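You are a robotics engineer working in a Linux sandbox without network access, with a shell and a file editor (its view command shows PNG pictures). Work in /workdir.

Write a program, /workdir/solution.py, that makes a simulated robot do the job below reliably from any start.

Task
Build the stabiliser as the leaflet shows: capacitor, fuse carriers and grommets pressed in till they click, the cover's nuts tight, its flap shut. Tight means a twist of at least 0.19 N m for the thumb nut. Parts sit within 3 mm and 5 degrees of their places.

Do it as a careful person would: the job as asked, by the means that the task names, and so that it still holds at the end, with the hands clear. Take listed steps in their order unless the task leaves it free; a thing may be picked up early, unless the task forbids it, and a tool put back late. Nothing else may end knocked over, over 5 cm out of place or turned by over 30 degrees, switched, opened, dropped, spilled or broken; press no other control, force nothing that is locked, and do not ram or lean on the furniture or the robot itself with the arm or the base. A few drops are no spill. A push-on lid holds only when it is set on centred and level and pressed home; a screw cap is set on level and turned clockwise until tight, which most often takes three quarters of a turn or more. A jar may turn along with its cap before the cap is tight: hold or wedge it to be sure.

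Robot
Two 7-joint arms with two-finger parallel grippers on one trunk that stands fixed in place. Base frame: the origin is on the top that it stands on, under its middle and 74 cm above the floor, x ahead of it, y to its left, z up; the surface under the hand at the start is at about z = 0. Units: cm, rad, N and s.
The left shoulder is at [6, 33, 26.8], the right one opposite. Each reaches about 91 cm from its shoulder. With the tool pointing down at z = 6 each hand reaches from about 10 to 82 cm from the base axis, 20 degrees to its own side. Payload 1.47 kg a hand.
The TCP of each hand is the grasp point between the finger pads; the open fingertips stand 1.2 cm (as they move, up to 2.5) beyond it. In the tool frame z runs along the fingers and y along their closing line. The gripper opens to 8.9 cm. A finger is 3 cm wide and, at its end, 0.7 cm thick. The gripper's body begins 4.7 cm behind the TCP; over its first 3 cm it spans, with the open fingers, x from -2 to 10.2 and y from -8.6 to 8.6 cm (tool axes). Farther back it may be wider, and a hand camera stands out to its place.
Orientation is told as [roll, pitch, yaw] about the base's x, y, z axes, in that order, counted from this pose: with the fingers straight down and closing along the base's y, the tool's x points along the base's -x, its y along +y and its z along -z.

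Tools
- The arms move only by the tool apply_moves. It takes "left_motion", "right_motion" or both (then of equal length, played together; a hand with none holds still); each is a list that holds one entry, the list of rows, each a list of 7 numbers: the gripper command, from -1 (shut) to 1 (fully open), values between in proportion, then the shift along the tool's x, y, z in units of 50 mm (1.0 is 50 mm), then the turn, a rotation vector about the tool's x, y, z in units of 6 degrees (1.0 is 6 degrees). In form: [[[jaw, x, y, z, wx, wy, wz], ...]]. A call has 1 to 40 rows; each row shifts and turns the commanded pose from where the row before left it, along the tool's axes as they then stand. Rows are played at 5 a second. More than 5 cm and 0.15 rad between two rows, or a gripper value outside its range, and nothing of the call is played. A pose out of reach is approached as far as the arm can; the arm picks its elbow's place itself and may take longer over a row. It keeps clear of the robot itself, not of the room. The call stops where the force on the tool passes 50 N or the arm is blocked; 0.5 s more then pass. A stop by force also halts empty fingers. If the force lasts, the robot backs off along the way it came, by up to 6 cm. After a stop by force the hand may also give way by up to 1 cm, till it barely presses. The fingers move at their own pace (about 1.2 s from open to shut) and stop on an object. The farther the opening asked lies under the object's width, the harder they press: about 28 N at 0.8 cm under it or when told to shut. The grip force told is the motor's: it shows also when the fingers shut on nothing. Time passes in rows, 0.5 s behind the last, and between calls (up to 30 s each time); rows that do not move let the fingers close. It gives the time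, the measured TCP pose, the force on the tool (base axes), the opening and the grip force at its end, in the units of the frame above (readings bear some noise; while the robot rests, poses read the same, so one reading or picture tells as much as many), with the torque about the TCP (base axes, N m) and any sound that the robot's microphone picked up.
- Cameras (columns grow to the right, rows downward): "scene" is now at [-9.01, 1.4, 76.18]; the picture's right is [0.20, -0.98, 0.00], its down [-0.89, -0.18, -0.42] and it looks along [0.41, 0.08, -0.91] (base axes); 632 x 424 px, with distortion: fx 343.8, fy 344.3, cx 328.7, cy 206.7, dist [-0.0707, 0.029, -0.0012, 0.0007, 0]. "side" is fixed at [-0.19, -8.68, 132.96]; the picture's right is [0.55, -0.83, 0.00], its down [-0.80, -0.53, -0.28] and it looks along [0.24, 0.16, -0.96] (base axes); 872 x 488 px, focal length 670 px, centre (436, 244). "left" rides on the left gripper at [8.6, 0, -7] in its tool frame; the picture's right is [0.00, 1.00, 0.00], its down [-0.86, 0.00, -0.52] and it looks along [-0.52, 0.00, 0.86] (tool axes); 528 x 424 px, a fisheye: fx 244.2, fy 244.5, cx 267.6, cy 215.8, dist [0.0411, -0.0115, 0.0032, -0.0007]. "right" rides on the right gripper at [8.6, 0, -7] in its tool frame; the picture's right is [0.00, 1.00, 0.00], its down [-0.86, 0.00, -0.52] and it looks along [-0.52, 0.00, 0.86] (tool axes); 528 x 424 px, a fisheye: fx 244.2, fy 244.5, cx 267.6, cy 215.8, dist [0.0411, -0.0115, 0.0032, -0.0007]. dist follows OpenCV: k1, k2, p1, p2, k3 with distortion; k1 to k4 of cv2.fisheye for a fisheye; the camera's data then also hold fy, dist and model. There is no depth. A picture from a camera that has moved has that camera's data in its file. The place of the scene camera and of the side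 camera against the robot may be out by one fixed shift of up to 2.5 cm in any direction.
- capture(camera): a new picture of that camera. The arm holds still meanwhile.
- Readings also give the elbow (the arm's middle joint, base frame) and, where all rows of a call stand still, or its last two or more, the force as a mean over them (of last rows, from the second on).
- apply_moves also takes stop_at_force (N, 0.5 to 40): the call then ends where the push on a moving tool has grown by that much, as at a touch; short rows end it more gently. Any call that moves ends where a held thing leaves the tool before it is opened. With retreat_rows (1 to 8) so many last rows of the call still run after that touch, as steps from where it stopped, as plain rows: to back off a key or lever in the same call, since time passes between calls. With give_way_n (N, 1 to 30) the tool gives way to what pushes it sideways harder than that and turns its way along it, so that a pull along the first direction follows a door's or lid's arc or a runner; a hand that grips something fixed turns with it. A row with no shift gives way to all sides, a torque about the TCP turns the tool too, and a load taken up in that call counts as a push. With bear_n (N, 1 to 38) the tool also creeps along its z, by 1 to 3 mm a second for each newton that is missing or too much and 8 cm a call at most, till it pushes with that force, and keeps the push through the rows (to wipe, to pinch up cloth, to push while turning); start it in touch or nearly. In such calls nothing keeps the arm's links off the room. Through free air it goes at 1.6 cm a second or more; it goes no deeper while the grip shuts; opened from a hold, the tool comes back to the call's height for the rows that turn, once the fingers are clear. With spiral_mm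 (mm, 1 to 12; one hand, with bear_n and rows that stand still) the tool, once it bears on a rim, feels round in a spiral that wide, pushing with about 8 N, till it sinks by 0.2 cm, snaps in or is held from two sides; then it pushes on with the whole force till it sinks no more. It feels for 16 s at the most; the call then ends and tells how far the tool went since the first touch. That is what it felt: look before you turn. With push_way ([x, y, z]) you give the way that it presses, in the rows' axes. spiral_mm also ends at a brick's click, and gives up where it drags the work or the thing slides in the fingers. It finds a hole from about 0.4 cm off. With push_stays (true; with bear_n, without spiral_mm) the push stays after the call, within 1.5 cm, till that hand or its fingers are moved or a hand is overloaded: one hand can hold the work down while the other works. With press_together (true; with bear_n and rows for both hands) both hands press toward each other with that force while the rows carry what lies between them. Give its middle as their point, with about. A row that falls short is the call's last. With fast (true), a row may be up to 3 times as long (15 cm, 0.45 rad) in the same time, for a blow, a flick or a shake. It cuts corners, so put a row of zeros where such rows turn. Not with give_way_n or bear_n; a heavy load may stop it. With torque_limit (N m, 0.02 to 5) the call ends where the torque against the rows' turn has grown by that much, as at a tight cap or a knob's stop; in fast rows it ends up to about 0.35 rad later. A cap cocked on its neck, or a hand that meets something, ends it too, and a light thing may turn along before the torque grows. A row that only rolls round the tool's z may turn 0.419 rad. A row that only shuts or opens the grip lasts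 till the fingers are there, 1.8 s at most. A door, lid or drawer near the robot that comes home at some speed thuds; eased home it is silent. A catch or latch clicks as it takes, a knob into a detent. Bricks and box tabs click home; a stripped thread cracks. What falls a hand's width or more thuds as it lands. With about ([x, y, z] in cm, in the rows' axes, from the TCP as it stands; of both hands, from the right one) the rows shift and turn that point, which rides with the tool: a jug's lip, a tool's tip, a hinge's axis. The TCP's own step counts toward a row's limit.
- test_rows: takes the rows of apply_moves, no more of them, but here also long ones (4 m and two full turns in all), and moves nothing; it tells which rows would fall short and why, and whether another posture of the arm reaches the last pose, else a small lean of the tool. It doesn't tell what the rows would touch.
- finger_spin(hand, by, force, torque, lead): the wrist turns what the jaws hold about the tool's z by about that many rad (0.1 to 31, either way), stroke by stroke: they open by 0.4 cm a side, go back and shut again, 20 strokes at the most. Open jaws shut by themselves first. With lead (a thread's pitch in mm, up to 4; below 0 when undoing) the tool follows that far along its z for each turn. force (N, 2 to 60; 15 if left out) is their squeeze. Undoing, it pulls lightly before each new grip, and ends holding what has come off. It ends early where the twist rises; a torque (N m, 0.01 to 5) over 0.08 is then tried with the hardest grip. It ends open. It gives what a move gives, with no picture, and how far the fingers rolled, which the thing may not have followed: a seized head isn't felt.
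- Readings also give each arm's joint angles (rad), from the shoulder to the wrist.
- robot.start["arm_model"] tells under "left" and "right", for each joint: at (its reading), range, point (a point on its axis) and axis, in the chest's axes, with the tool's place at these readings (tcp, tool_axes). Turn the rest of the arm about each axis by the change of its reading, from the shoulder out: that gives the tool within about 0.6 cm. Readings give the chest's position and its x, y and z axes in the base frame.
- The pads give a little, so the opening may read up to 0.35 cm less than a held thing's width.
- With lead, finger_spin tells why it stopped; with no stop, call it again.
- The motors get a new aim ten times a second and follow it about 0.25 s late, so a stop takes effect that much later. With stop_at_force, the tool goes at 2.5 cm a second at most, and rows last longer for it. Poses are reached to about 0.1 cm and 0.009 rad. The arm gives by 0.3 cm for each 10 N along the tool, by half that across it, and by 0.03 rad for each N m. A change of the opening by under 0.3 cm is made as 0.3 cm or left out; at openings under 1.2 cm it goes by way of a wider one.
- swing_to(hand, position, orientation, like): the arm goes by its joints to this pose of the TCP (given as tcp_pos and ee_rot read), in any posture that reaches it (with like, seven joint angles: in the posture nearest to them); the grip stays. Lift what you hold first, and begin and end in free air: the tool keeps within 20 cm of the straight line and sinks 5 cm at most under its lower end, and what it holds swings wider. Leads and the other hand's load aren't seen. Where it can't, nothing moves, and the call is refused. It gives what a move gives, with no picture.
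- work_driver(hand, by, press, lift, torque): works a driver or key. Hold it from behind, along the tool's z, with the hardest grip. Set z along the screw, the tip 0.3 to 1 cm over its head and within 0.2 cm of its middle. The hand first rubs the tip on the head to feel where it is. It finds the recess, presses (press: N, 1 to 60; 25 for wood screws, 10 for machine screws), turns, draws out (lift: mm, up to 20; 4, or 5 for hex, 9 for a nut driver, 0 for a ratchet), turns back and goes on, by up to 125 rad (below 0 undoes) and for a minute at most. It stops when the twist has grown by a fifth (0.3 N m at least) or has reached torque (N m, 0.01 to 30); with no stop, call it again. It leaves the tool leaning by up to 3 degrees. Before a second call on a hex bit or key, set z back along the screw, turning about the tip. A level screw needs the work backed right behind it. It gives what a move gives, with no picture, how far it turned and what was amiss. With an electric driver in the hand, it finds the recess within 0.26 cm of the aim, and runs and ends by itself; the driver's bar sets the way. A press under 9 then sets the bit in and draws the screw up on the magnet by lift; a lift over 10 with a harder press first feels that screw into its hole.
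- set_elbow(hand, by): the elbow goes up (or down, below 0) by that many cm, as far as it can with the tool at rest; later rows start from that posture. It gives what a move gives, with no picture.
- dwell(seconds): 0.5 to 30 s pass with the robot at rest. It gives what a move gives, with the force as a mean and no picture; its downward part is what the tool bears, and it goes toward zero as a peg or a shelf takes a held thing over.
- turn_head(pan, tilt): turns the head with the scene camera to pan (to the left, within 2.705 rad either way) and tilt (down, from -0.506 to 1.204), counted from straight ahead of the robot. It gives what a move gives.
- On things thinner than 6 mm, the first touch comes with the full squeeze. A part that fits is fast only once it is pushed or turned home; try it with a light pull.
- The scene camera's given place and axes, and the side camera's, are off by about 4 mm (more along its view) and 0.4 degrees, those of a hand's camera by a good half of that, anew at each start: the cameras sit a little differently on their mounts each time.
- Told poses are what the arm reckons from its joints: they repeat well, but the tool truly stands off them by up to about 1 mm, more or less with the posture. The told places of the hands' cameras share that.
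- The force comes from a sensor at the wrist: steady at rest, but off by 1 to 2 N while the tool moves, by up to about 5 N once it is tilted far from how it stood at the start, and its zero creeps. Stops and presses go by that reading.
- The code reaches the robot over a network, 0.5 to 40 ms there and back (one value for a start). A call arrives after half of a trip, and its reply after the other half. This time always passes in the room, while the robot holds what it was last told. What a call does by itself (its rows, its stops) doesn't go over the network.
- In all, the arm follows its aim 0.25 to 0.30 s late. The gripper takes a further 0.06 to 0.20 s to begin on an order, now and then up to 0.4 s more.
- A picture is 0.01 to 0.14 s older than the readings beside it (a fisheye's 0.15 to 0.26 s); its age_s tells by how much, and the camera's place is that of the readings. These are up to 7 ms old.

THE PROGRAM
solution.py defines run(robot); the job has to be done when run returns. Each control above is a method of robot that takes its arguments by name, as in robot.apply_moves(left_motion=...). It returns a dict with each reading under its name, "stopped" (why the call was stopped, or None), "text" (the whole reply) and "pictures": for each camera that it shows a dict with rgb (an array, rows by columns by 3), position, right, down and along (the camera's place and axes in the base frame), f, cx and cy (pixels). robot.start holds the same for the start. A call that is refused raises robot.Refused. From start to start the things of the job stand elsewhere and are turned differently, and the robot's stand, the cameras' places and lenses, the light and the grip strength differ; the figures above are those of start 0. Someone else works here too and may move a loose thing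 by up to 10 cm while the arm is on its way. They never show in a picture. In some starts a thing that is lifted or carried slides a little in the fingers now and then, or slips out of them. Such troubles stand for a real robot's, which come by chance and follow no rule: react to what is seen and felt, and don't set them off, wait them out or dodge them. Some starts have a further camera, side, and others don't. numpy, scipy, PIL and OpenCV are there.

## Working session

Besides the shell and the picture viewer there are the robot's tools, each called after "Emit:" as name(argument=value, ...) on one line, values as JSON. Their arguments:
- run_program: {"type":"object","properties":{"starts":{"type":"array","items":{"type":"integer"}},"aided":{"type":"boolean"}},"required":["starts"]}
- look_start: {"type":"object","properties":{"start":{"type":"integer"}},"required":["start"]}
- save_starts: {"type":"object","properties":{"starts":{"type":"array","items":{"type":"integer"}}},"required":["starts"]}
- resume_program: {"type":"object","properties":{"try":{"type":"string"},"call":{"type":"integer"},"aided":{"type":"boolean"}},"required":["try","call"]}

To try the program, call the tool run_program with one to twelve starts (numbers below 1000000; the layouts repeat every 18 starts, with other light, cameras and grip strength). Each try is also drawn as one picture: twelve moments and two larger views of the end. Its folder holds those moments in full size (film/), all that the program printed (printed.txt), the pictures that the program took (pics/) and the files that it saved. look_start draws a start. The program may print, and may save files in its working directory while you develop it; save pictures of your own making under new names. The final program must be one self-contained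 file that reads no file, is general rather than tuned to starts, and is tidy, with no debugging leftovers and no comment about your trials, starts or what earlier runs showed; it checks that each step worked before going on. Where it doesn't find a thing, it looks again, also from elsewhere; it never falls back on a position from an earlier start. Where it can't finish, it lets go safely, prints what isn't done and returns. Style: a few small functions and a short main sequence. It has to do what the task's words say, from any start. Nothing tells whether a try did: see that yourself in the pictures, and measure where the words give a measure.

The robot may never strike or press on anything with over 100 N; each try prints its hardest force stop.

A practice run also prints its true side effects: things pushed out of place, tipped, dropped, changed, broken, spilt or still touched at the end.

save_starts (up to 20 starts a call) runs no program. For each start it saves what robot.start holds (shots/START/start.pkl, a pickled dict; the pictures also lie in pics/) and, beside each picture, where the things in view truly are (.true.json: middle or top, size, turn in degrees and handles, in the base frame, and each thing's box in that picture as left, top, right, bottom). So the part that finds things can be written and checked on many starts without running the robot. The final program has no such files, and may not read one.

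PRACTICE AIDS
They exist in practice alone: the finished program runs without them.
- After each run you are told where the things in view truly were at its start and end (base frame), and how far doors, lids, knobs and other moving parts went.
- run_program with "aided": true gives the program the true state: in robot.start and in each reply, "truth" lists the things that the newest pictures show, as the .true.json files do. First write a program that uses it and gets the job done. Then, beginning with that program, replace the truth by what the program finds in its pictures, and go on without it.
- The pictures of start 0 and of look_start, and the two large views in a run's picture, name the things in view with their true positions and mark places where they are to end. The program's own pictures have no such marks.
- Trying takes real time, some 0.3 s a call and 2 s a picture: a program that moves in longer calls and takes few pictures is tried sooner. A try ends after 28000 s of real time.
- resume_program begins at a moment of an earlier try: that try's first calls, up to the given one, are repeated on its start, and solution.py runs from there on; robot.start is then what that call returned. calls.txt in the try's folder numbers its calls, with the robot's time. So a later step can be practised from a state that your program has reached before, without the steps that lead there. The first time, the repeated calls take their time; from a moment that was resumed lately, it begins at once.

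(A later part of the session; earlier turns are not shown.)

```bash
cd /workdir && cat src/d_fitting.py src/e_room.py src/g_look.py
```

```text
# ---------------------------------------------------------------------------- fitting shapes to pictures

def about(pose, point, steps):
    """The pose, shifted and turned about one of its points by steps in the room's axes."""
    pivot = shift(*np.moveaxis(place(pose, [point])[..., 0, :], -1, 0))
    return pivot @ nudge(steps) @ inv(pivot) @ pose


def judge(kind, views, spot, count=26):
    """A function that scores poses near a spot by the colours, and tells how much of what it might score that is."""
    samples, limit = [], 0
    for view in views:
        steps = np.linspace(-1, 1, count) * (1.1 * kind.size + 0.7) * view.focus[0] / norm(spot - origin(view.pose))
        pixels = view.project(spot) + np.reshape(np.meshgrid(steps, steps), (2, -1)).T
        pixels = pixels[view.read(view.clear, pixels)]
        table = {name: evidence(view.read(view.colour, pixels), name) for name in set(kind.rough.paints)}
        samples.append((origin(view.pose), view.rays(pixels), np.array([table[name] for name in kind.rough.paints[:-1]] + [0 * pixels[:, 0]])))
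        limit += np.max([table[name] for name, _ in kind.signs if name in table], 0, initial=0).sum()

    def verdict(poses):
        total, area = 0, 0
        for eye, rays, gains in samples:
            paint = kind.rough.cast(poses, eye, rays)[1]
            total, area = total + gains[paint, np.arange(len(rays))].sum(1), area + (paint >= 0).sum(1)
        return total / (np.maximum(area, limit) + 10), total
    return verdict


def match(kind, views, spot, heights=(0,)):
    """For each way that a thing may lie near a spot, the best first: its score, how well it explains the colours, and its pose.

    Given heights above the table to start from, the thing may also lie raised and tilted."""
    verdict, random = judge(kind, views, spot), np.random.default_rng(0)
    spread = np.array([0.6, 0.6, 0.5, 0.07, 0.07, min(0.3, 1.2 / kind.size)]) * [1, 1, any(heights), any(heights), any(heights), 1]
    best = []
    for rest in kind.rests:
        poses = chain(shift(*spot[:2], np.array(heights)), around(18), rest)
        score = verdict(poses)[1]
        for scale in np.repeat([1, 0.6, 0.35, 0.2, 0.1], 1 + any(heights)):
            keep = np.argsort(-score)[:int(3 + 6 * scale)]
            fresh = about(poses[random.choice(keep, 50)], kind.solid.centre, random.normal(size=(50, 6)) * spread * scale)
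            fresh[:, 2, 3] -= np.minimum(place(fresh, kind.solid.corners)[..., 2].min(1), 0)
            poses, score = np.vstack([poses[keep], fresh]), np.r_[score[keep], verdict(fresh)[1]]
        best.append(poses[score.argmax()])
    quality, score = verdict(np.array(best))
    return [(score[k], quality[k], best[k]) for k in np.argsort(-score)]


def trace(kind, pose, view, reach):
    """Points on the shape's visible edges, the ways across them, and the pixels at which the picture has them."""
    starts, ends = kind.strokes[reach > 2]
    points = (starts + ends) / 2
    pixels, along = view.project(place(pose, points)), view.project(place(pose, ends)) - view.project(place(pose, starts))
    across = along[:, ::-1] * [1, -1] / (norm(along, axis=1, keepdims=True) + 1e-9)
    depths, paints = kind.solid.cast(pose[None], origin(view.pose), view.rays(pixels + np.multiply.outer([-0.5, 0.5], across)))
    sides = kind.solid.paints[paints]
    vague = np.isin(sides, ("shade", "blue"))
    keep = ((sides[0] != sides[1]) & (sides != "any").all(0) & ~vague.all(0) & (depths.max(0) > norm(place(pose, points) - origin(view.pose), axis=1) - 0.3)
            & view.read(view.clear, pixels + np.multiply.outer([-2, 2], across)).all(0) & (norm(along, axis=1) > 0.6))
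    points, pixels, across, sides, vague = points[keep], pixels[keep], across[keep], sides[:, keep], vague[:, keep]
    if not len(points):
        return points, across, pixels
    offsets = np.arange(-reach - 1.5, reach + 1.6, 0.5)
    line = (pixels[:, None] + offsets[:, None] * across[:, None]).astype(np.float32)
    rgb, colours = (cv2.remap(image, line, None, cv2.INTER_CUBIC) for image in (view.rgb, view.colour))
    left, right = alike = np.full((2,) + line.shape[:2], 0.3)
    for name in set(sides[~vague]):
        alike[sides == name] = likeness(colours, name)[np.nonzero(sides == name)[1]] + 0.003
    lean = np.log(left / right)
    slope = norm(rgb[:, 4:] - rgb[:, :-4], axis=-1)
    before, at, after = slope[:, :-2], slope[:, 1:-1], slope[:, 2:]
    merit = at * (at >= before) * (at > after) * np.clip(lean[:, 1:-5] - lean[:, 5:-1], 0, 1) * np.sqrt(left[:, :-6] * right[:, 6:])
    peak = offsets[3:-3] + 0.25 * (after - before) / np.maximum(2 * at - before - after, 1e-6)
    offset = np.where(merit.max(1) > 0.3, peak[np.arange(len(peak)), merit.argmax(1)], 99)
    return points, across, pixels + offset[:, None] * across


def refine(kind, pose, views, freedom, frame=None, mount=np.zeros(6), reaches=(6, 3, 2, 2)):
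    """Pulls a pose on to the edges in the pictures, as far as its freedom in that frame lets it.

    Returns the pose, the share of its edges that were met, and a correction of the camera's mount within the given freedom."""
    frame = shift(*place(pose, [kind.solid.centre])[0]) if frame is None else frame
    scale, state = np.r_[freedom, mount], np.zeros(12)

    def seen(view, states):
        return view.pose @ inv(nudge(states[..., 6:] * mount)) @ inv(view.pose) @ frame @ nudge(states[..., :6] * freedom) @ inv(frame) @ pose

    for reach in reaches:
        traces = [trace(kind, seen(view, state), view, reach) for view in views]
        weight = np.concatenate([np.full(len(points), 150 / (len(points) + 30)) for points, _, _ in traces])
        for tolerance in (0.8 * reach, 0.5 * reach + 0.5, 0.3 * reach + 0.9):
            states = state + 0.01 * np.eye(13, 12, -1)
            misfit = np.hstack([((view.project(place(seen(view, states), points)) - target) * across).sum(-1)
                                for view, (points, across, target) in zip(views, traces)])
            slopes = (misfit[1:] - misfit[0]) / 0.01
            pull = slopes * weight / (1 + (misfit[0] / tolerance) ** 2) ** 2
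            state = state - np.linalg.solve(pull @ slopes.T + np.eye(12), pull @ misfit[0] + state)
    step = state * scale
    return frame @ nudge(step[:6]) @ inv(frame) @ pose, (abs(misfit[0]) < 1).sum() / (len(weight) + 5), nudge(step[6:])


def spots(kind, views, count):
    """The likeliest places for a thing: where its top view fits the map of its telling colours."""
    steps = np.arange(-int(kind.size / CELL) - 3, int(kind.size / CELL) + 4) * CELL
    rays = np.stack(np.meshgrid(steps, steps, [-200], indexing="ij"), -1).reshape(-1, 3)
    tops = kind.rough.paints[kind.rough.cast(around(24), [0, 0, 200], rays)[1]].reshape(24, len(steps), len(steps))
    fit = 1
    for colour, height in kind.signs:
        points, shown, seen = FLOOR + [0, 0, height], 0, 0.3
        for view in views:
            pixels = view.project(points)
            weight = view.read(view.clear, pixels) * (30 / norm(points - origin(view.pose), axis=-1)) ** 3
            shown, seen = shown + weight * likeness(view.read(view.colour, pixels), colour), seen + weight
        masks = tops == kind.signs[0][0]
        fit = fit * np.max([cv2.filter2D(shown / seen, -1, mask / mask.sum() - ~mask / (~mask).sum(), borderType=cv2.BORDER_CONSTANT)
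                            for mask in masks], 0).clip(0) ** (1 / len(kind.signs))
    peaks = (fit == ndimage.maximum_filter(fit, len(steps) // 4 + 2)) & (fit > 0.07)
    return FLOOR[peaks][np.argsort(-fit[peaks])[:count]] + [0, 0, kind.solid.centre[2]]


def best_views(kind, views, spot, count=3):
    """The views that show most of what lies at a spot."""
    points = spot + 0.6 * kind.size * around(12)[:, :3, 0]
    merit = np.array([view.read(view.clear, view.project(points)).mean() ** 2 / norm(spot - origin(view.pose)) ** 2 for view in views])
    return [views[k] for k in np.argsort(-merit)[:count] if merit[k] > 0.2 * merit.max()]
# ---------------------------------------------------------------------------- the room

CELL = 0.5
FLOOR = np.stack(np.meshgrid(np.arange(-3, 72, CELL), np.arange(-80, 64, CELL), [0.0], indexing="ij"), -1)[:, :, 0]
LEVELS = np.array([0.3, 1, 1.7, 2.5, 3.5, 4.7, 6, 7.5, 9, 12, 15, 18, 21, 24, 28])
MAST = Solid(disc("black", 0, 0, 6, (0, 2)), box("black", (-4, 5), span(0, 4), (0, 12)),
             box("black", (-6, 3), span(0, 3), (0, 70)), box("black", (-16, 0), span(0, 9), (66, 90)))


def crease(views, along, across, axis):
    """The first place across at which a dark line runs over the green: the foot of a wall, or None."""
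    grid = np.zeros((len(across), len(along), 3))
    grid[..., axis], grid[..., 1 - axis] = across[:, None], along
    dips = []
    for view in views:
        pixels = view.project(grid)
        light = np.where(view.read((view.colour[..., 1] > -0.12) & view.clear, pixels), view.read(view.colour[..., 0], pixels), np.nan)
        dips.append(np.roll(light, 5, 0) + np.roll(light, -5, 0) - 2 * light)
    dips = np.ma.masked_invalid(np.hstack(dips)[5:-5])
    depth = np.where(dips.count(1) > 20, np.ma.median(dips, 1).filled(0), 0)
    first = np.argmax(depth > 0.3)
    return across[5 + first + depth[first:first + 8].argmax()] if depth[first] > 0.3 else None


class Room:
    """What the arms have to keep clear of: walls, known things, and a height map of all the rest."""

    def __init__(self):
        self.right, self.back = -99.0, 99.0
        self.fixtures, self.unit, self.heard = [MAST], None, ""
        self.setbacks, self.random = 0, np.random.default_rng(0)
        self.redraw([])

    def whim(self):
        """A random cost that grows with the setbacks, so that a choice that failed is not simply repeated."""
        return self.random.random() * min(self.setbacks, 3) / 3

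    def redraw(self, views):
        """Starts the height map afresh from these views."""
        self.views = views
        self.free = np.zeros(FLOOR.shape[:2] + LEVELS.shape, bool)
        self.carve(*views)

    def find_walls(self, views, doubt):
        right = crease(views, np.arange(-2, 65, 0.5), np.arange(-40, -100, -0.4), 1)
        back = crease(views, np.arange(-70, -25, 0.5), np.arange(55, 100, 0.4), 0)
        self.right = self.right if right is None else right + doubt
        self.back = self.back if back is None else back - doubt

    def carve(self, *views):
        """Frees the space through which the views see bare table."""
        for view in views:
            bare = ndimage.binary_erosion(view.green)
            for k, z in enumerate(LEVELS):
                self.free[..., k] |= view.read(bare, view.project(FLOOR + [0, 0, z]))
        self.index()

    def clear(self, solid, pose, margin):
        """Takes a thing of known shape out of the height map."""
        near = norm(FLOOR - place(pose, [solid.centre]) * [1, 1, 0], axis=-1) < norm(solid.corners[0] - solid.centre) + 3
        top, distance = min(place(pose, solid.corners)[:, 2].max(), 13), np.full(near.shape, np.inf)
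        columns = FLOOR[near][:, None] + np.outer(np.arange(0.5, top, 0.5), [0, 0, 1])
        distance[near] = solid.distance(place(inv(pose), columns)).min(1)
        self.free[distance < margin] = True
        self.free[(distance < 4) & (self.height <= 2.5 * top)] |= LEVELS >= max(top - 1.5, 6)
        self.index()

    def index(self):
        self.height = np.where(self.free.any(2), LEVELS[self.free.argmax(2)], LEVELS[-1]) * ~self.free[..., 0]
        lower = ndimage.minimum_filter(self.height, 3)
        skin = [FLOOR[(self.height >= z) & (lower < z) | (self.height == z)] + [0, 0, z] for z in LEVELS]
        self.tree = cKDTree(np.vstack(skin + [[[0, 0, -9]]]))

    def wall_distance(self, centres):
        return np.minimum(centres[..., 1] - self.right, self.back - centres[..., 0])

    def give_way(self, centres, radii):
        """Takes the side wall to be nearer than thought if an arm was stopped close to it."""
        reach = (centres[:, 1] - radii).min()
        if reach < self.right + 5:
            self.right = max(self.right, reach) + 1.5

    def gap(self, centres, radii):
        """The least clearance of each set of balls, up to 3 cm."""
        near = np.minimum(np.minimum(centres[..., 2], self.wall_distance(centres)), radii + 3)
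        low = centres[..., 2] - radii < LEVELS[-1] + 3
        near[low] = np.minimum(near[low], self.tree.query(centres[low], distance_upper_bound=radii.max() + 3)[0])
        for solid, pose in [(solid, np.eye(4)) for solid in self.fixtures] + ([(self.unit.kind.solid, self.unit.pose)] if self.unit else []):
            local = place(inv(pose), centres)
            close = norm(np.maximum(abs(local - solid.centre) - solid.corners[-1] + solid.centre, 0), axis=-1) < near
            if close.any():
                near[close] = np.minimum(near[close], solid.distance(local[close]))
        return (near - radii).min(-1)

    def hides(self, point, eyes):
        """Whether something stands between a point and each of the eyes."""
        ways = (eyes - point) / norm(eyes - point, axis=1, keepdims=True)
        return self.gap(point + ways[:, None] * np.arange(6, 18, 0.5)[:, None], np.array([0.5])) < 0
# ---------------------------------------------------------------------------- looking and finding

SURVEY = {"left": [(28, 10), (40, 34), (22, 28), (12, 10), (42, 8)],
          "right": [(28, -12), (44, -20), (46, -44), (28, -42), (12, -16)]}
# How far a fit may shift and turn things, and a camera on its mount.
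FLAT = np.array([1, 1, 0.002, 0.0002, 0.0002, 0.3])
LOOSE = np.array([1, 1, 0.7, 0.1, 0.1, 0.3])
MOUNT = np.array([0.2, 0.2, 0.3, 0.004, 0.004, 0.004])


def wake(robot):
    """Finds the walls with the head camera and chooses where each arm waits."""
    room = Room()
    arms = [Arm(robot, side, room) for side in ("left", "right")]
    arms[0].other, arms[1].other = arms[::-1]
    robot.turn_head(pan=-0.6, tilt=1.05)
    room.find_walls([View(reply["pictures"]["scene"]) for reply in (robot.start, robot.capture(camera="scene"))], 2.5)
    for arm in arms:
        arm.line(shift(z=max(35 - arm.pose[2, 3], 0)) @ arm.pose, OPEN)
        arm.home = arm.joints
    for arm in arms:
        places = shift(arm.points[0, 0] + np.array([[20], [28]]), arm.points[0, 1] * np.array([1, 1.25]), 50)
        joints, cost = arm.postures(chain(places, around(8), DOWN))
        arm.home = joints[cost.argmin()]
    return arms


def first_of(plans):
    """Carries out the cheapest plan that works. A plan is a cost, an arm, a goal, a posture and whatever else."""
    plans = [plan for plan in plans if np.isfinite(plan[0])]
    costs = np.array([plan[0] + 2 * plan[1].room.whim() for plan in plans])
    for _ in plans[:10]:
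        plan = plans[costs.argmin()]
        with contextlib.suppress(NoWay):
            plan[1].travel(*plan[2:4])
            return plan
        costs += [np.inf if other is plan else 0.5 * (other[1] is plan[1]) for other in plans]
    raise NoWay("no arm can get there")


def look(arms, point, distances=(19, 25, 32), pitches=(0, 15, 31, 45), apart=()):
    """Takes a picture of a point, from a side that is in plain sight and unlike those of the views in apart."""
    room, plans = arms[0].room, []
    turned = chain(around(12), turn("y", np.array(pitches)), DOWN)
    sight = (turned @ arms[0].eye @ turn("x", 8))[:, :3, 2]
    sameness = np.zeros(len(turned))
    for view in apart:
        swing = np.arccos(np.clip(sight @ (point - origin(view.pose)) / norm(point - origin(view.pose)), -1, 1))
        roll = np.arccos(np.clip(turned[:, :3, 1] @ view.tool[:3, 1], -1, 1))
        sameness += 4 * np.maximum(0, 0.7 - swing) + 2 * np.maximum(0, 1.5 - roll) - 6 * sight[:, 2] / len(apart)
    for arm, distance in itertools.product(arms, distances):
        eyes, hand = point - distance * sight, arm.hand()
        goals = shift(*(eyes - origin(turned @ arm.eye)).T) @ turned
        free = np.flatnonzero(room.gap(place(goals, hand[:, :3]), hand[:, 3]) > 1.5)
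        if len(free):
            joints, cost = arm.postures(goals[free])
            cost += 0.12 * distance + 3 * room.hides(point, eyes[free]) + sameness[free] + 1.5 * (not arm.other.parked)
            plans += [(cost[k], arm, goals[free[k]], joints[k]) for k in np.argsort(cost)[:4]]
    view = first_of(plans)[1].picture()
    room.carve(view)
    return view


def candidates(room, kind, views, count=5):
    """Where the views show things of a kind lying about, and how well, the likeliest first."""
    for spot in spots(kind, views, count):
        _, quality, pose = match(kind, best_views(kind, views, spot), spot)[0]
        thing = Thing(kind, pose)
        if quality > 0.18 and room.unit.kind.solid.distance(place(inv(room.unit.pose), [thing.centre]))[0] > 0:
            yield quality, thing.centre


def examine(kind, views, spot):
    """Fits a thing closely: flat on the table unless it clearly lies on something."""
    flat, raised = match(kind, views, spot), match(kind, views, spot, (0.5, 1.5, 2.5))
    perched = kind is cover or kind is carrier and flat[0][2][2, 2] > 0.9 or raised[0][0] > 1.15 * flat[0][0]
    matches = raised if perched else flat
    fits = [(quality, *refine(kind, pose, views, LOOSE if perched else FLAT))
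            for score, quality, pose in matches if score >= 0.85 * matches[0][0]]
    quality, pose, share, _ = max(fits, key=lambda fit: fit[2], default=(0, None, 0, None))
    return Thing(kind, pose, perched) if quality + share > 0.8 else None


def find(arms, kind, near=None):
    """Finds a loose part in the survey, or near a given spot, and examines it from two sides."""
    room, distances = arms[0].room, np.array([17, 23, 30]) + 0.7 * kind.size
    leads = [(1, near)] if near is not None else list(candidates(room, kind, room.views))
    merits = [quality - 0.15 * rank + 0.5 * room.whim() for rank, (quality, _) in enumerate(leads)]
    for k in np.argsort(merits)[::-1][:3]:
        spot = leads[k][1]
        views = [look(arms, spot, distances)]
        seen = [(norm(centre - spot) - 20 * quality, centre) for quality, centre in candidates(room, kind, views, 3)
                if norm(centre - spot) < 12]
        spot = min(seen, key=lambda sight: sight[0], default=(0, spot))[1]
        views.append(look(arms, spot, distances, apart=views))
        thing = examine(kind, views, spot)
        if thing:
            room.clear(kind.solid, thing.pose, 0.9)
            return thing, views
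    raise Trouble(f"no {kind.name} is to be seen")


def survey(arms):
    """Maps the table from above with both hand cameras, and finds the case on it."""
    room, views = arms[0].room, []
    kind = room.unit.kind if room.unit else case
    for arm in arms:
        for x, y in SURVEY[arm.side]:
            with contextlib.suppress(NoWay):
                views.append(look([arm], np.array([x, max(y, room.right + 12), 0]), (34, 44), (23, 38)))
    room.find_walls(views, 0.5)
    room.redraw(views)
    fits = [match(kind, best_views(kind, views, spot), spot)[0] for spot in spots(kind, views, 2)]
    if not fits:
        raise Trouble("the case is nowhere to be seen")
    room.unit = Thing(kind, max(fits, key=lambda fit: fit[1])[2])
    room.unit.pose = refine(kind, room.unit.pose, best_views(kind, views, room.unit.centre), FLAT)[0]
    room.clear(kind.solid, room.unit.pose, 1.3)
    for solid in room.fixtures:
        room.clear(solid, np.eye(4), 1)


def calibrate(arm):
    """Finds how the hand's camera sits on its mount, by looking at the case from three sides."""
    unit, views = arm.room.unit, []
    for _ in range(3):
        views.append(look([arm], unit.centre, (24, 30, 38), apart=views))
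    pose, share, mount = refine(unit.kind, unit.pose, views, FLAT, mount=MOUNT, reaches=(8, 6, 3, 2, 2))
    if share < 0.55:
        raise Trouble("the case is not where it was")
    unit.pose, arm.mount, arm.calibrated = pose, arm.mount @ mount, True
```

```bash
cd /workdir && cat src/f_arm.py dev/debug.py dev/exp1.py tools/lg
```

```text
# ---------------------------------------------------------------------------- the arms

OPEN = 8.9
# The right arm stretched upright, from its shoulder: link, the two ends of a rod, and its radius with a margin.
LINKS = [(0, (0, 0, -10), (0, 0, -2), 7), (2, (0, 7, 0), (0, 7, 11.5), 6.8), (2, (0, 0, 2), (0, 0, 23), 5.8),
         (3, (2, 1, 26), (5.2, 2, 29.3), 6), (4, (5.2, -7, 29.3), (-2.5, -7, 37.5), 7),
         (4, (-2.5, 0, 37.5), (-2.5, 0, 49), 5.7), (5, (-2.5, -4, 54), (-2.5, -5.5, 63.5), 6),
         (6, (-2.5, 2, 63.5), (-10.1, 0, 61), 5.5), (6, (-10.1, 0, 64), (-10.1, 0, 71), 5.5)]
SEEDS = [(swivel, lean) for swivel in (0, -0.6, 0.6, -1.2, 1.2) for lean in (-0.5, 0.5)]


class Arm:
    """One arm: its kinematics, its clearances and its motions."""

    def __init__(self, robot, side, room):
        self.robot, self.side, self.room, self.other = robot, side, room, None
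        model, chest = robot.start["arm_model"][side], np.array(robot.start["chest position"])
        self.zero, self.limits = np.array(model["at"]), np.array(model["range"])
        self.points = np.array(model["point"]) + chest
        self.axes = np.array(model["axis"]) / norm(model["axis"], axis=1, keepdims=True)
        self.twists = np.zeros((7, 4, 4))
        self.twists[:, :3, :3] = np.cross(np.eye(3), self.axes[:, None])
        self.twists[:, :3, 3] = np.cross(self.points, self.axes)
        self.tool = shift(*(model["tcp"] + chest))
        self.tool[:3, :3] = Rotation.from_matrix(np.transpose(model["tool_axes"])).as_matrix()
        self.sense = np.sign(self.axes[0, 2])
        rods = [(link, point * [1, self.sense, 1] + self.points[0], radius) for link, a, b, radius in LINKS
                for point in np.linspace(a, b, int(norm(np.subtract(a, b)) / 5) + 2)]
        self.link, centres, self.radii = map(np.array, zip(*rods))
        self.centres = place(inv(self.frames(np.zeros(7))[self.link]), centres[:, None])
        self.held, self.held_width = None, 0.0
        self.take(robot.start)
        self.opening, self.home = self.width, self.joints
        room.fixtures.append(Solid(disc("white", *self.points[0, :2], 6.5, (0, 1.5)), disc("white", *self.points[0, :2], 5.2, (0, 20))))
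        self.eye, self.mount, self.calibrated = inv(self.pose) @ View(robot.start["pictures"][side]).told, np.eye(4), False

    def take(self, reply):
        self.reply = reply
        self.room.heard += " ".join(line for line in reply["text"].splitlines() if "heard" in line)
        self.pose = shift(*reply[self.side + "_tcp_pos"]) @ DOWN
        self.pose[:3, :3] = Rotation.from_euler("xyz", reply[self.side + "_ee_rot"]).as_matrix() @ DOWN[:3, :3]
        self.joints = np.array(reply[self.side + "_joint angles"])
        self.width, self.force = reply[self.side + "_gripper_width"], np.array(reply[self.side + "_force"])
        if self.held and self.width < self.held_width - 0.6:
            self.held = None
            raise Trouble("the part slipped out of the fingers")

    def frames(self, joints):
        """How each link is displaced at these joint angles."""
        frames = [np.broadcast_to(np.eye(4), joints.shape[:-1] + (4, 4))]
        for twist, angle in zip(self.twists, np.moveaxis(joints - self.zero, -1, 0)[..., None, None]):
            frames.append(frames[-1] @ (np.eye(4) + np.sin(angle) * twist + (1 - np.cos(angle)) * (twist @ twist)))
        return np.stack(frames, -3)

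    def solve(self, goals, joints, rounds=25):
        """The joint angles nearest to the given ones that reach the goals, and whether they do."""
        for _ in range(rounds):
            frames = self.frames(joints)
            tool = frames[:, 7] @ self.tool
            axes = (frames[:, :7, :3, :3] @ self.axes[..., None])[..., 0]
            levers = origin(tool)[:, None] - place(frames[:, :7], self.points[:, None])[:, :, 0]
            jacobian = np.concatenate([np.cross(axes, levers) / 30, axes], -1)
            spin = step_of(goals @ inv(tool))[:, 3:]
            error = np.hstack([(origin(goals) - origin(tool)) / 30, spin])
            step = (jacobian @ np.linalg.solve(np.swapaxes(jacobian, 1, 2) @ jacobian + 1e-3 * np.eye(6), error[..., None]))[..., 0]
            joints = joints + step / np.maximum(1, 2.5 * abs(step).max(1, keepdims=True))
        return joints, norm(error, axis=1) < 0.004

    def slack(self, joints):
        return np.minimum(joints - self.limits[:, 0], self.limits[:, 1] - joints).min(-1)

    def body(self, joints):
        return place(self.frames(joints)[..., self.link, :, :], self.centres)[..., 0, :]

    def hand(self):
        """Balls that fill the gripper and what it holds, in the tool's frame."""
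        balls = gripper(max(self.width, 0)).balls()
        if self.held:
            load = self.held.kind.rough.balls(0.5)
            balls = np.vstack([balls, np.c_[place(self.held.pose, load[:, :3]), load[:, 3]]])
        return balls

    def gap(self, joints, hand=None):
        """The clearance of the arm in these postures: as things stand if the hand is given, else with the other arm at home."""
        balls = gripper(4.0).balls(1.5) if hand is None else hand
        body, tips = self.body(joints), place(self.frames(joints)[:, 7] @ self.tool, balls[:, :3])
        centres, radii = np.concatenate([body, tips], 1), np.r_[self.radii, balls[:, 3]]
        outer, inner = np.r_[self.link >= 6, np.ones(len(balls), bool)], self.link <= 2
        other, palm = self.other, gripper(OPEN).balls(3)
        posture = other.home if hand is None else other.joints
        theirs = np.vstack([other.body(posture), place(other.frames(posture)[7] @ other.tool, palm[:, :3])])
        gaps = [self.room.gap(body[:, ~inner], self.radii[~inner]), (self.room.wall_distance(body) - self.radii).min(1),
                between(centres, radii, theirs[None], np.r_[other.radii, palm[:, 3]] + 1),
                between(centres[:, outer], radii[outer], body[:, inner], self.radii[inner])]
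        return np.min(gaps + ([] if hand is None else [self.room.gap(tips, balls[:, 3])]), 0)

    def rate(self, joints, reached):
        """How awkward these postures are; infinite where they will not do."""
        cost = np.full(len(joints), np.inf)
        good = reached & (self.slack(joints) > 0.12)
        if good.any():
            gap, joints = self.gap(joints[good]), joints[good]
            cost[good] = (np.where(gap > 0, 0.4 * (3 - gap), np.inf) + 0.4 * abs(joints[:, 2]) + 0.15 * abs(joints[:, 4])
                          + 3 * np.maximum(0.5 - self.slack(joints), 0) + 3 * np.maximum(0.5 - joints[:, [3, 5]].min(1), 0)
                          + np.maximum(-0.9 - joints[:, 1], 0) + np.maximum(abs(joints[:, 0]) - 1.5, 0))
        return cost

    def postures(self, *stages):
        """For each series of poses the best posture to begin it in, and its cost."""
        wrist = place(stages[0], [[0, 0, -25]])[:, 0] - self.points[0]
        bearing = np.arctan2(wrist[:, 1], wrist[:, 0])
        roll = bearing - np.arctan2(stages[0][:, 1, 1], stages[0][:, 0, 1]) - np.pi / 2
        seeds = np.zeros((len(SEEDS), len(wrist), 7)) + [0, 0, 0, 1.8, 0, 1.4, 0]
        for seed, (swivel, lean) in zip(seeds, SEEDS):
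            seed[:, 0], seed[:, 1], seed[:, 2], seed[:, 6] = self.sense * bearing + swivel, lean, -swivel, self.sense * roll
        first, reached = self.solve(np.tile(stages[0], (len(SEEDS), 1, 1)), seeds.reshape(-1, 7))
        joints = first = (first + np.pi) % (2 * np.pi) - np.pi
        cost = self.rate(first, reached)
        for stage in stages[1:]:
            joints, reached = self.solve(np.tile(stage, (len(SEEDS), 1, 1)), joints, 8)
            cost = np.maximum(cost, self.rate(joints, reached & np.isfinite(cost)))
        cost = (cost + 0.1 * norm(first - self.joints, axis=1)).reshape(len(SEEDS), -1)
        return first.reshape(seeds.shape)[cost.argmin(0), np.arange(len(wrist))], cost.min(0)

    def passable(self, start, end):
        """Whether the arm can swing straight between two postures."""
        share = np.linspace(0, 1, int(abs(end - start).max() / 0.06) + 3)[:, None]
        path = start + share * (end - start)
        gaps, track = self.gap(path, self.hand()), origin(self.frames(path)[:, 7] @ self.tool)
        straight = track[0] + share * (track[-1] - track[0])
        return (gaps.min() > min(1.2, gaps[0] - 0.15, max(gaps[-1], 0) - 0.15)
                and norm(track - straight, axis=1).max() < 17 and track[:, 2].min() > straight[:, 2].min() - 4)

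    def web(self, end):
        """Free postures around the way to a given one, the two ends first, and the cost of swinging between any two."""
        ends, random = np.array([self.joints, end]), self.room.random
        tools = self.frames(ends)[:, 7] @ self.tool
        anchors = np.vstack([self.solve(shift(z=rise) @ tools, ends)[0] for rise in (0, 4, 10, 18)] + [self.home])
        (first, second), (share, scale) = random.choice(anchors, (2, 600)), random.random((2, 600, 1))
        scatter = scale * random.normal(size=(600, 7)) * [0.5, 0.4, 0.5, 0.4, 0.3, 0.4, 0.3]
        nodes = np.vstack([anchors, first + share * (second - first) + scatter])
        gaps, costs = self.gap(nodes, self.hand()), self.rate(nodes, True)
        gaps[:2], costs[:2] = 3, 0
        usable = np.flatnonzero((gaps > 0.3) & (costs < 2.8))[:300]
        nodes, tolls = nodes[usable], 0.1 + np.maximum(1.5 - gaps[usable], 0) + 0.05 * costs[usable]
        return nodes, (nodes[:, None] - nodes) ** 2 @ [1, 1, 0.6, 0.6, 0.2, 0.3, 0.05] + tolls[:, None] + tolls

    def routes(self, end):
        """Series of postures that lead to the given one through free air."""
        if self.passable(self.joints, end):
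            yield [end]
        nodes, costs = self.web(end)
        costs[0, 1] = costs[1, 0] = 0
        passable = functools.cache(lambda a, b: self.passable(nodes[a], nodes[b]))
        for _ in range(150):
            onward, way = dijkstra(costs, indices=1, return_predecessors=True)[1], [0]
            while onward[way[-1]] >= 0:
                way.append(onward[way[-1]])
            blocked = [stage for stage in zip(way, way[1:]) if not passable(*stage)]
            if way[-1] == 1 and not blocked:
                stops, blocked = way[:2], [way[:2]]
                for node in way[2:]:
                    stops = stops[:-1 if costs[stops[-2], node] and passable(stops[-2], node) else None] + [node]
                yield [*nodes[stops[1:-1]], end]
            for a, b in blocked:
                costs[a, b] = costs[b, a] = 0

    def swing(self, joints, pose=None):
        """Swings straight to a posture. Tells whether the robot agreed to."""
        pose = self.frames(joints)[7] @ self.tool if pose is None else pose
        angles = Rotation.from_matrix((pose @ DOWN)[:3, :3]).as_euler("xyz")
        try:
            self.take(self.robot.swing_to(hand=self.side, position=origin(pose).tolist(),
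                                          orientation=angles.tolist(), like=joints.tolist()))
        except self.robot.Refused:
            return False
        return True

    @property
    def parked(self):
        return abs(self.joints - self.home).max() < 0.25

    def park(self):
        if not self.parked:
            with contextlib.suppress(NoWay):
                self.travel(None, self.home)

    def travel(self, goal, joints):
        """Swings to a pose, in the given posture. Where the arm meets something it goes back a stage."""
        if joints is not self.home:
            self.other.park()
        routes = self.routes(joints)
        for _ in range(8):
            for via in next(routes, []):
                before = self.joints
                if not self.swing(via, goal if via is joints else None):
                    break
                if self.reply["stopped"]:
                    self.room.give_way(self.body(self.joints), self.radii)
                    self.swing(before)
                    raise NoWay("the arm met something")
                routes = self.routes(joints)
                if norm(self.body(self.joints) - self.body(via), axis=1).max() > 4:
                    break
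                if via is joints:
                    return
        raise NoWay("the arm finds no free way")

    def line(self, goal, opening=None, pace=2.5, pause=1, **options):
        """Moves the tool straight to a pose, by pace cm a row. Tells whether it got there unhindered."""
        self.opening = self.opening if opening is None else opening
        step = step_of(inv(self.pose) @ goal)
        count = int(min(max(norm(step[:3]) / pace, 25 * norm(step[3:]) / pace), 36)) + 1
        shifts = Rotation.from_rotvec(np.arange(count)[:, None] / count * step[3:]).inv().apply(step[:3] / count)
        jaw = float(np.clip(2 * self.opening / OPEN - 1, -1, 1))
        rows = [[jaw, *(row / 5).tolist(), *(np.degrees(step[3:]) / count / 6).tolist()] for row in shifts]
        self.take(self.robot.apply_moves(**{self.side + "_motion": [rows + [[jaw] + [0] * 6] * pause]}, **options))
        return not self.reply["stopped"] and "out of reach" not in self.reply["text"]

    def grip(self, opening):
        self.opening = opening
        row = [float(np.clip(2 * opening / OPEN - 1, -1, 1))] + [0] * 6
        self.take(self.robot.apply_moves(**{self.side + "_motion": [[row] * 3]}))

    def picture(self):
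        """Lets the arm come to rest, as a picture is a little older than its readings, and takes one."""
        self.take(self.robot.dwell(seconds=0.5))
        return View(self.robot.capture(camera=self.side)["pictures"][self.side], self.pose, self.width, self.mount)


def between(centres, radii, others, other_radii):
    """The least gap between two sets of balls."""
    squares = (centres ** 2).sum(-1)[..., None] + (others ** 2).sum(-1)[:, None] - 2 * centres @ np.swapaxes(others, 1, 2)
    return (np.sqrt(abs(squares)) - radii[:, None] - other_radii).min((1, 2))
"""dev only: logs the robot's calls, keeps the truth, saves views"""
import sys,pickle,time,numpy as np
np.set_printoptions(precision=2,suppress=True,linewidth=200)
class Spy:
    def __init__(s,robot): s.r=robot; s.start=robot.start; s.Refused=robot.Refused; s.n=0; s.truth={}; s.last=[]; s.note(robot.start); s.t0=time.time(); s.out=sys.stdout; sys.stdout=open('log.txt','w',buffering=1)
    def note(s,r):
        if r.get('truth'):
            s.last=r['truth']
            for t in r['truth']: s.truth[(t['name'],round(t['centre'][0]/2),round(t['centre'][1]/2))]=t
    def __getattr__(s,name):
        f=getattr(s.r,name)
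        def call(**k):
            s.n+=1
            try: r=f(**k)
            except s.Refused as e:
                print(f'#{s.n} {name} REFUSED',str(e)[:300],{a:np.round(b,2) for a,b in k.items() if a in('position','like')}); raise
            s.note(r)
            if name in('capture','test_rows'): print(f'#{s.n} {name}',k.get('camera',''),f'({time.time()-s.t0:.0f}s)'); return r
            h=k.get('hand') or ('left' if 'left_motion' in k else 'right')
            extra=[l[:150] for l in r['text'].split('\n') if l and not l.startswith(('left_','right_','chest','head ','time_s','left joints allow','right joints allow','stopped in','hardest','stops so','truth'))]
            opt={a:b for a,b in k.items() if a not in('hand','left_motion','right_motion','position','orientation','like')}
            if name=='finger_spin' or 'torque_limit' in k: extra=[r[h+'_wrist_torque'],r[h+'_gripper_force'],[l for l in r['text'].split('\n') if not l.startswith(('left_','right_','chest','head ','time_s','truth'))]]
            if 'stop_at_force' in k: extra+=[l for l in r['text'].split('\n') if l.startswith('hardest')]
            dq=f"dq={abs(np.array(k['like'])-r[h+'_joint angles']).max():.2f} q={np.array(r[h+'_joint angles'])}" if 'like' in k else ''
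            print(f"#{s.n} {name[:5]} {h[0]} t={r.get('time_s')} p={r[h+'_tcp_pos']} F={r[h+'_force']} w={r[h+'_gripper_width']}",dq,opt or '',('STOP '+r['stopped'][:70]) if r['stopped'] else '',extra or '')
            return r
        return call

def run(robot,main=None):
    import shutil,importlib.util,traceback
    shutil.copy('/workdir/prog.py','prog_used.py')
    import prog as P
    robot=Spy(robot); log=[]
    def yaw(p): return np.degrees(np.arctan2(p[1,0],p[0,0]))
    def near(name,c):
        ts=[t for t in robot.last if name.split()[-1] in t['name']]
        if not ts: return ''
        t=min(ts,key=lambda t:np.linalg.norm(np.array(t['centre'])-c)); return f"truth {t['centre']} yaw {t.get('yaw')} tilt {t.get('tilt')}"
    def wrap(name,show,owner=P):
        f=getattr(owner,name)
        def g(*a,**k):
            t=time.process_time(); r=f(*a,**k); s=show(r,*a,**k)
            if s: print(f'  {name} [{time.process_time()-t:.1f}s]',s)
            return r
        setattr(owner,name,g)
    def pic(v,arm):
        log.append(dict(n=robot.n,side=arm.side,tool=v.tool,opening=arm.width,pose=v.pose,truth=robot.last,held=arm.held and (arm.held.kind.name,arm.held.pose),unit=arm.room.unit and arm.room.unit.pose,joined=len(arm.room.unit.kind.solid.pieces) if arm.room.unit else 0,caller=sys._getframe(2).f_code.co_name))
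        pickle.dump(dict(log=log,truth=list(robot.truth.values()),height=arm.room.height),open('log.pkl','wb'))
    wrap('picture',pic,P.Arm)
    def ref(r,kind,pose,views,freedom,frame=None,**k):
        c=P.Thing(kind,r[0]).centre; d=P.step_of(P.inv(frame)@r[0]@P.inv(pose)@frame) if frame is not None else np.r_[c-P.Thing(kind,pose).centre,P.step_of(r[0]@P.inv(pose))[3:]]
        return f"{kind.name} c={c} yaw={yaw(r[0]):.1f} up={r[0][2,:3]} share={r[1]:.2f} moved={d[:3]} {np.degrees(d[3:]).round(1)} {near(kind.name,c)}"+(f" mount={P.step_of(r[2])*[1,1,1,57,57,57]}" if 'mount' in k else '')
    wrap('refine',ref)
    wrap('match',lambda r,kind,views,spot,h=None:f"{kind.name} n={len(views)} c={P.Thing(kind,r[0][2]).centre} up={r[0][2][2,:3]} q={r[0][1]:.2f} s={[round(x[0]) for x in r]}"+(' raised' if h else ''))
    wrap('choose',lambda r,*a:'; '.join(f"{c:.1f} {arm.side} w{h[0]} lean{np.degrees(np.arccos(-h[1][2,2])):.0f} cam{h[1][2,0]:.1f} {'' if t is None else P.origin(t)}" for c,arm,h,t in r) or 'NONE')
    wrap('find_walls',lambda r,room,*a:f'{room.right:.1f} {room.back:.1f}',P.Room)
    init=P.Trouble.__init__
    def tinit(s,*a): print('  TROUBLE',type(s).__name__,*a,'<',[sys._getframe(i).f_code.co_name for i in (1,2,3)]); Exception.__init__(s,*a)
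    P.Trouble.__init__=tinit
    tr=P.Arm.travel; dumps=[]
    def travel(arm,goal,joints):
        try: return tr(arm,goal,joints)
        except P.NoWay:
            if len(dumps)<12:
                import copy
                a,b,room=copy.copy(arm),copy.copy(arm.other),copy.copy(arm.room); room.views=[]; room.tree=None
                for x,y in((a,b),(b,a)): x.robot=x.reply=None; x.room=room; x.other=y
                dumps.append(robot.n); pickle.dump((a,goal,joints),open(f'noway{len(dumps)}_{robot.n}.pkl','wb'))
            raise
    P.Arm.travel=travel
    at=P.attempt
    def attempt(arms,step,args,stale):
        if step.__name__!='push_home' or 'snap' not in arms[0].room.heard: print('== STEP',step.__name__,getattr(args[0],'name','') if args else '',f'call {robot.n} cpu {time.process_time():.0f}')
        return at(arms,step,args,stale)
    P.attempt=attempt
    fe,ln,state=P.feel,P.Arm.line,{}
    def feel(arm,goal,count):
        state.update(goal=goal,n=0); r=fe(arm,goal,count); print(f"  OFFER {state['n']}{'+' if r else '-'} {state.get('last')}"); return r
    def line(arm,goal,*a,**k):
        before=arm.pose; r=ln(arm,goal,*a,**k); who=sys._getframe(1).f_code.co_name
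        if who in('feel','press_down','tighten_nut') and 'stop_at_force' in k and 'goal' in state:
            g=state['goal']; lv=g[:3,:2]*[[1],[1],[0]]; lv=lv/np.linalg.norm(lv,axis=0); d=lambda T:(T[:3,3]-g[:3,3])@lv; state['n']+=1
            foot=arm.pose@P.inv(g); state['last']=f"{d(goal)[0]:.2f},{d(goal)[1]:.2f}:{arm.pose[2,3]-g[2,3]:.2f}"
            print(f"  PROBE {who} {k['stop_at_force']:.0f}N want {d(goal)} from {d(before)} end {d(arm.pose)} short {arm.pose[2,3]-g[2,3]:.2f} tilt {np.degrees(P.step_of(P.inv(g)@arm.pose)[3:]).round(1)} F {arm.force} gf {arm.reply[arm.side+'_gripper_force']} {'stop' if not r else ''} {arm.room.heard}")
        return r
    P.feel,P.Arm.line=feel,line
    try: (main or P.run)(robot)
    except Exception: traceback.print_exc(file=sys.stdout)
    print(f'== END call {robot.n} cpu {time.process_time():.0f}')

def resumed(robot,tryname,done):
    """arms as they were in an earlier try, with `done` parts in the case"""
    import prog as P,re
    n=int(tryname.split('start')[1])%18
    st=pickle.load(open(f'/workdir/shots/{n}/start.pkl','rb')); now=robot.start; robot.start=st
    room=P.Room(); arms=[P.Arm(robot,s,room) for s in('left','right')]; arms[0].other,arms[1].other=arms[::-1]
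    L=pickle.load(open(f'/workdir/runs/{tryname}/log.pkl','rb'))
    room.right,room.back=[float(x) for x in re.findall(r'find_walls \S+ (\S+) (\S+)',open(f'/workdir/runs/{tryname}/log.txt').read())[-1]]
    for a in arms:
        places=P.shift(a.points[0,0]+np.array([[20],[28]]),a.points[0,1]*np.array([1,1.25]),50)
        j,c=a.postures(P.chain(places,P.around(8),P.DOWN)); a.home=j[c.argmin()]
    r=robot.dwell(seconds=.5)
    for a in arms:
        a.take(r); a.opening=a.width; e=[e for e in L['log'] if e['side']==a.side][-1]; a.mount=P.inv(e['tool']@a.eye)@e['pose']; a.calibrated=True
    kind=P.case
    seats=[(a[0] if len(a)==2 else P.cover if nm=='cover' else P.nut,a[-1]) for nm,f,*a in P.STEPS if a and f is not P.push_home]
    for k,s in seats[:done]: kind=kind.joined(k,s)
    room.unit=P.Thing(kind,L['log'][-1]['unit']); room.free[:]=P.LEVELS>=L['height'][...,None]; room.index()
    return arms
"""capture range of the built-in spiral and of a firm push"""
import numpy as np
def main(robot):
    import prog as P
    shift,inv=P.shift,P.inv
    def hold(arm):
        view=arm.picture(); view.blank(arm.held.kind.solid,arm.pose@arm.held.pose,.4); return view
    P.check_hold=hold
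    real=P.feel; seen={}
    def feel(arm,goal,count):
        kind=arm.held.kind; rim,drop,force=kind.entry; lv=goal[:3,:2]*[[1],[1],[0]]; lv=lv/np.linalg.norm(lv,axis=0)
        seen[kind]=seen.get(kind,0)+1
        d=lambda:np.r_[(arm.pose[:3,3]-goal[:3,3])@lv,arm.pose[2,3]-goal[2,3]]
        def trial(how,off):
            t=shift(*(lv@off))@goal
            arm.line(shift(z=rim+1-d()[2])@arm.pose,pace=.5); arm.line(shift(z=rim+.5)@t,pace=.5,pause=2); arm.line(shift(z=rim+.4)@t,pace=.5,pause=2)
            a=d(); txt=''; t0=arm.reply['time_s']
            if how=='push': arm.line(shift(z=max(rim-1.1,.5))@t,pace=.2,pause=3,stop_at_force=18); b=a
            else:
                arm.line(shift(z=rim-drop-.3)@t,pace=.1,stop_at_force=3); b=d()
                for _ in range(2):
                    if d()[2]<rim-drop: break
                    arm.take(robot.apply_moves(**{arm.side+'_motion':[[[-1]+[0]*6]*5]},bear_n=9,spiral_mm=4,push_way=(-arm.pose[2,:3]).tolist()))
                    txt+=' / '+str(arm.reply['stopped'])[-90:]+str([l[-30:] for l in arm.reply['text'].split('\n') if 'first touch' in l])
            e=d(); F=arm.force; dt=arm.reply['time_s']-t0
            arm.line(shift(z=rim+1-e[2])@arm.pose,pace=.5); arm.picture()
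            tr=[(t['centre'],t['yaw'],t['tilt']) for t in robot.last if t['name']=='stabiliser case' or kind.name.split()[-1] in t['name'] and t['centre'][2]>4.6]
            print(f"  EXP {kind.name[-7:]} {how} {off} from {a[:2]} touch {b[2]:.2f} end {e} {'IN' if e[2]<rim-drop else 'miss'} {dt:.0f}s F{F} {tr} {txt}")
        if seen[kind]==1:
            offs=[(0,0),(.15,0),(-.15,0),(0,.15),(0,-.15),(.25,.15),(-.25,-.15)]
            for off in offs: trial('spiral',np.array(off)) if kind is not P.cover else None
            if kind in(P.capacitor,P.grommet):
                for off in offs: trial('push',np.array(off))
            if kind is P.cover:
                for off in [(0,0),(.2,0),(-.2,0),(0,.2),(0,-.2),(.4,0),(-.4,0)]:
                    t=shift(*(lv@off))@goal; arm.line(shift(z=2.4-d()[2])@arm.pose,pace=.5); arm.line(shift(z=2.3)@t,pace=.5,pause=2); arm.line(shift(z=-.3)@t,pace=.1,stop_at_force=5); print('  EXP cover',off,d())
                arm.line(shift(z=2.4-d()[2])@arm.pose,pace=.5)
        if kind in(P.capacitor,P.grommet,P.carrier):
            for off in[(0,0),(.1,0),(-.1,0),(0,0)]:
                t=shift(*(lv@off))@goal; arm.line(shift(z=rim+.4)@t,pace=.5,pause=2); arm.line(shift(z=rim-drop-.3)@t,pace=.1,stop_at_force=3)
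                for _ in range(2):
                    if d()[2]<rim-drop: return True
                    arm.take(robot.apply_moves(**{arm.side+'_motion':[[[-1]+[0]*6]*5]},bear_n=9,spiral_mm=4,push_way=(-arm.pose[2,:3]).tolist()))
                if d()[2]<rim-drop: return True
        return real(arm,goal,9)
    P.feel=feel
    arms=P.wake(robot)
    for n,(name,step,*args) in enumerate(P.STEPS):
        if name in('thumb nut 2','flap','fuse carrier 2'): continue
        P.attempt(arms,step,args,name in('case','thumb nut 1'))
#!/bin/bash
# short log of runs: tools/lg 020
for d in /workdir/runs/$1*; do echo "#### ${d##*/}"; grep -E "^==|TROUBLE|OFFER|leant|REFUSED|Error|^Stopped" $d/log.txt | sed -E 's/  TROUBLE (Trouble )?/!/; s/  OFFER/o/; s/== STEP /\n/; s/ cpu.*//; s/^#[0-9]+ swing_to REFUSED (.{25}).*/REF \1/; s/NoWay the arm finds no free way.*/nw/; s/ < \[.(\w+).*/<\1/; s/^#([0-9]+) .*leant(.{60}).*/LEANT \1 \2/' | uniq -c | sed -E 's/^ *1 //; s/^ *([0-9]+) (.*)/\2 x\1/' | tr '\n' ';' | sed -E 's/;;+/\n/g; s/^;//' | cut -c1-${2:-600}; echo; done
```

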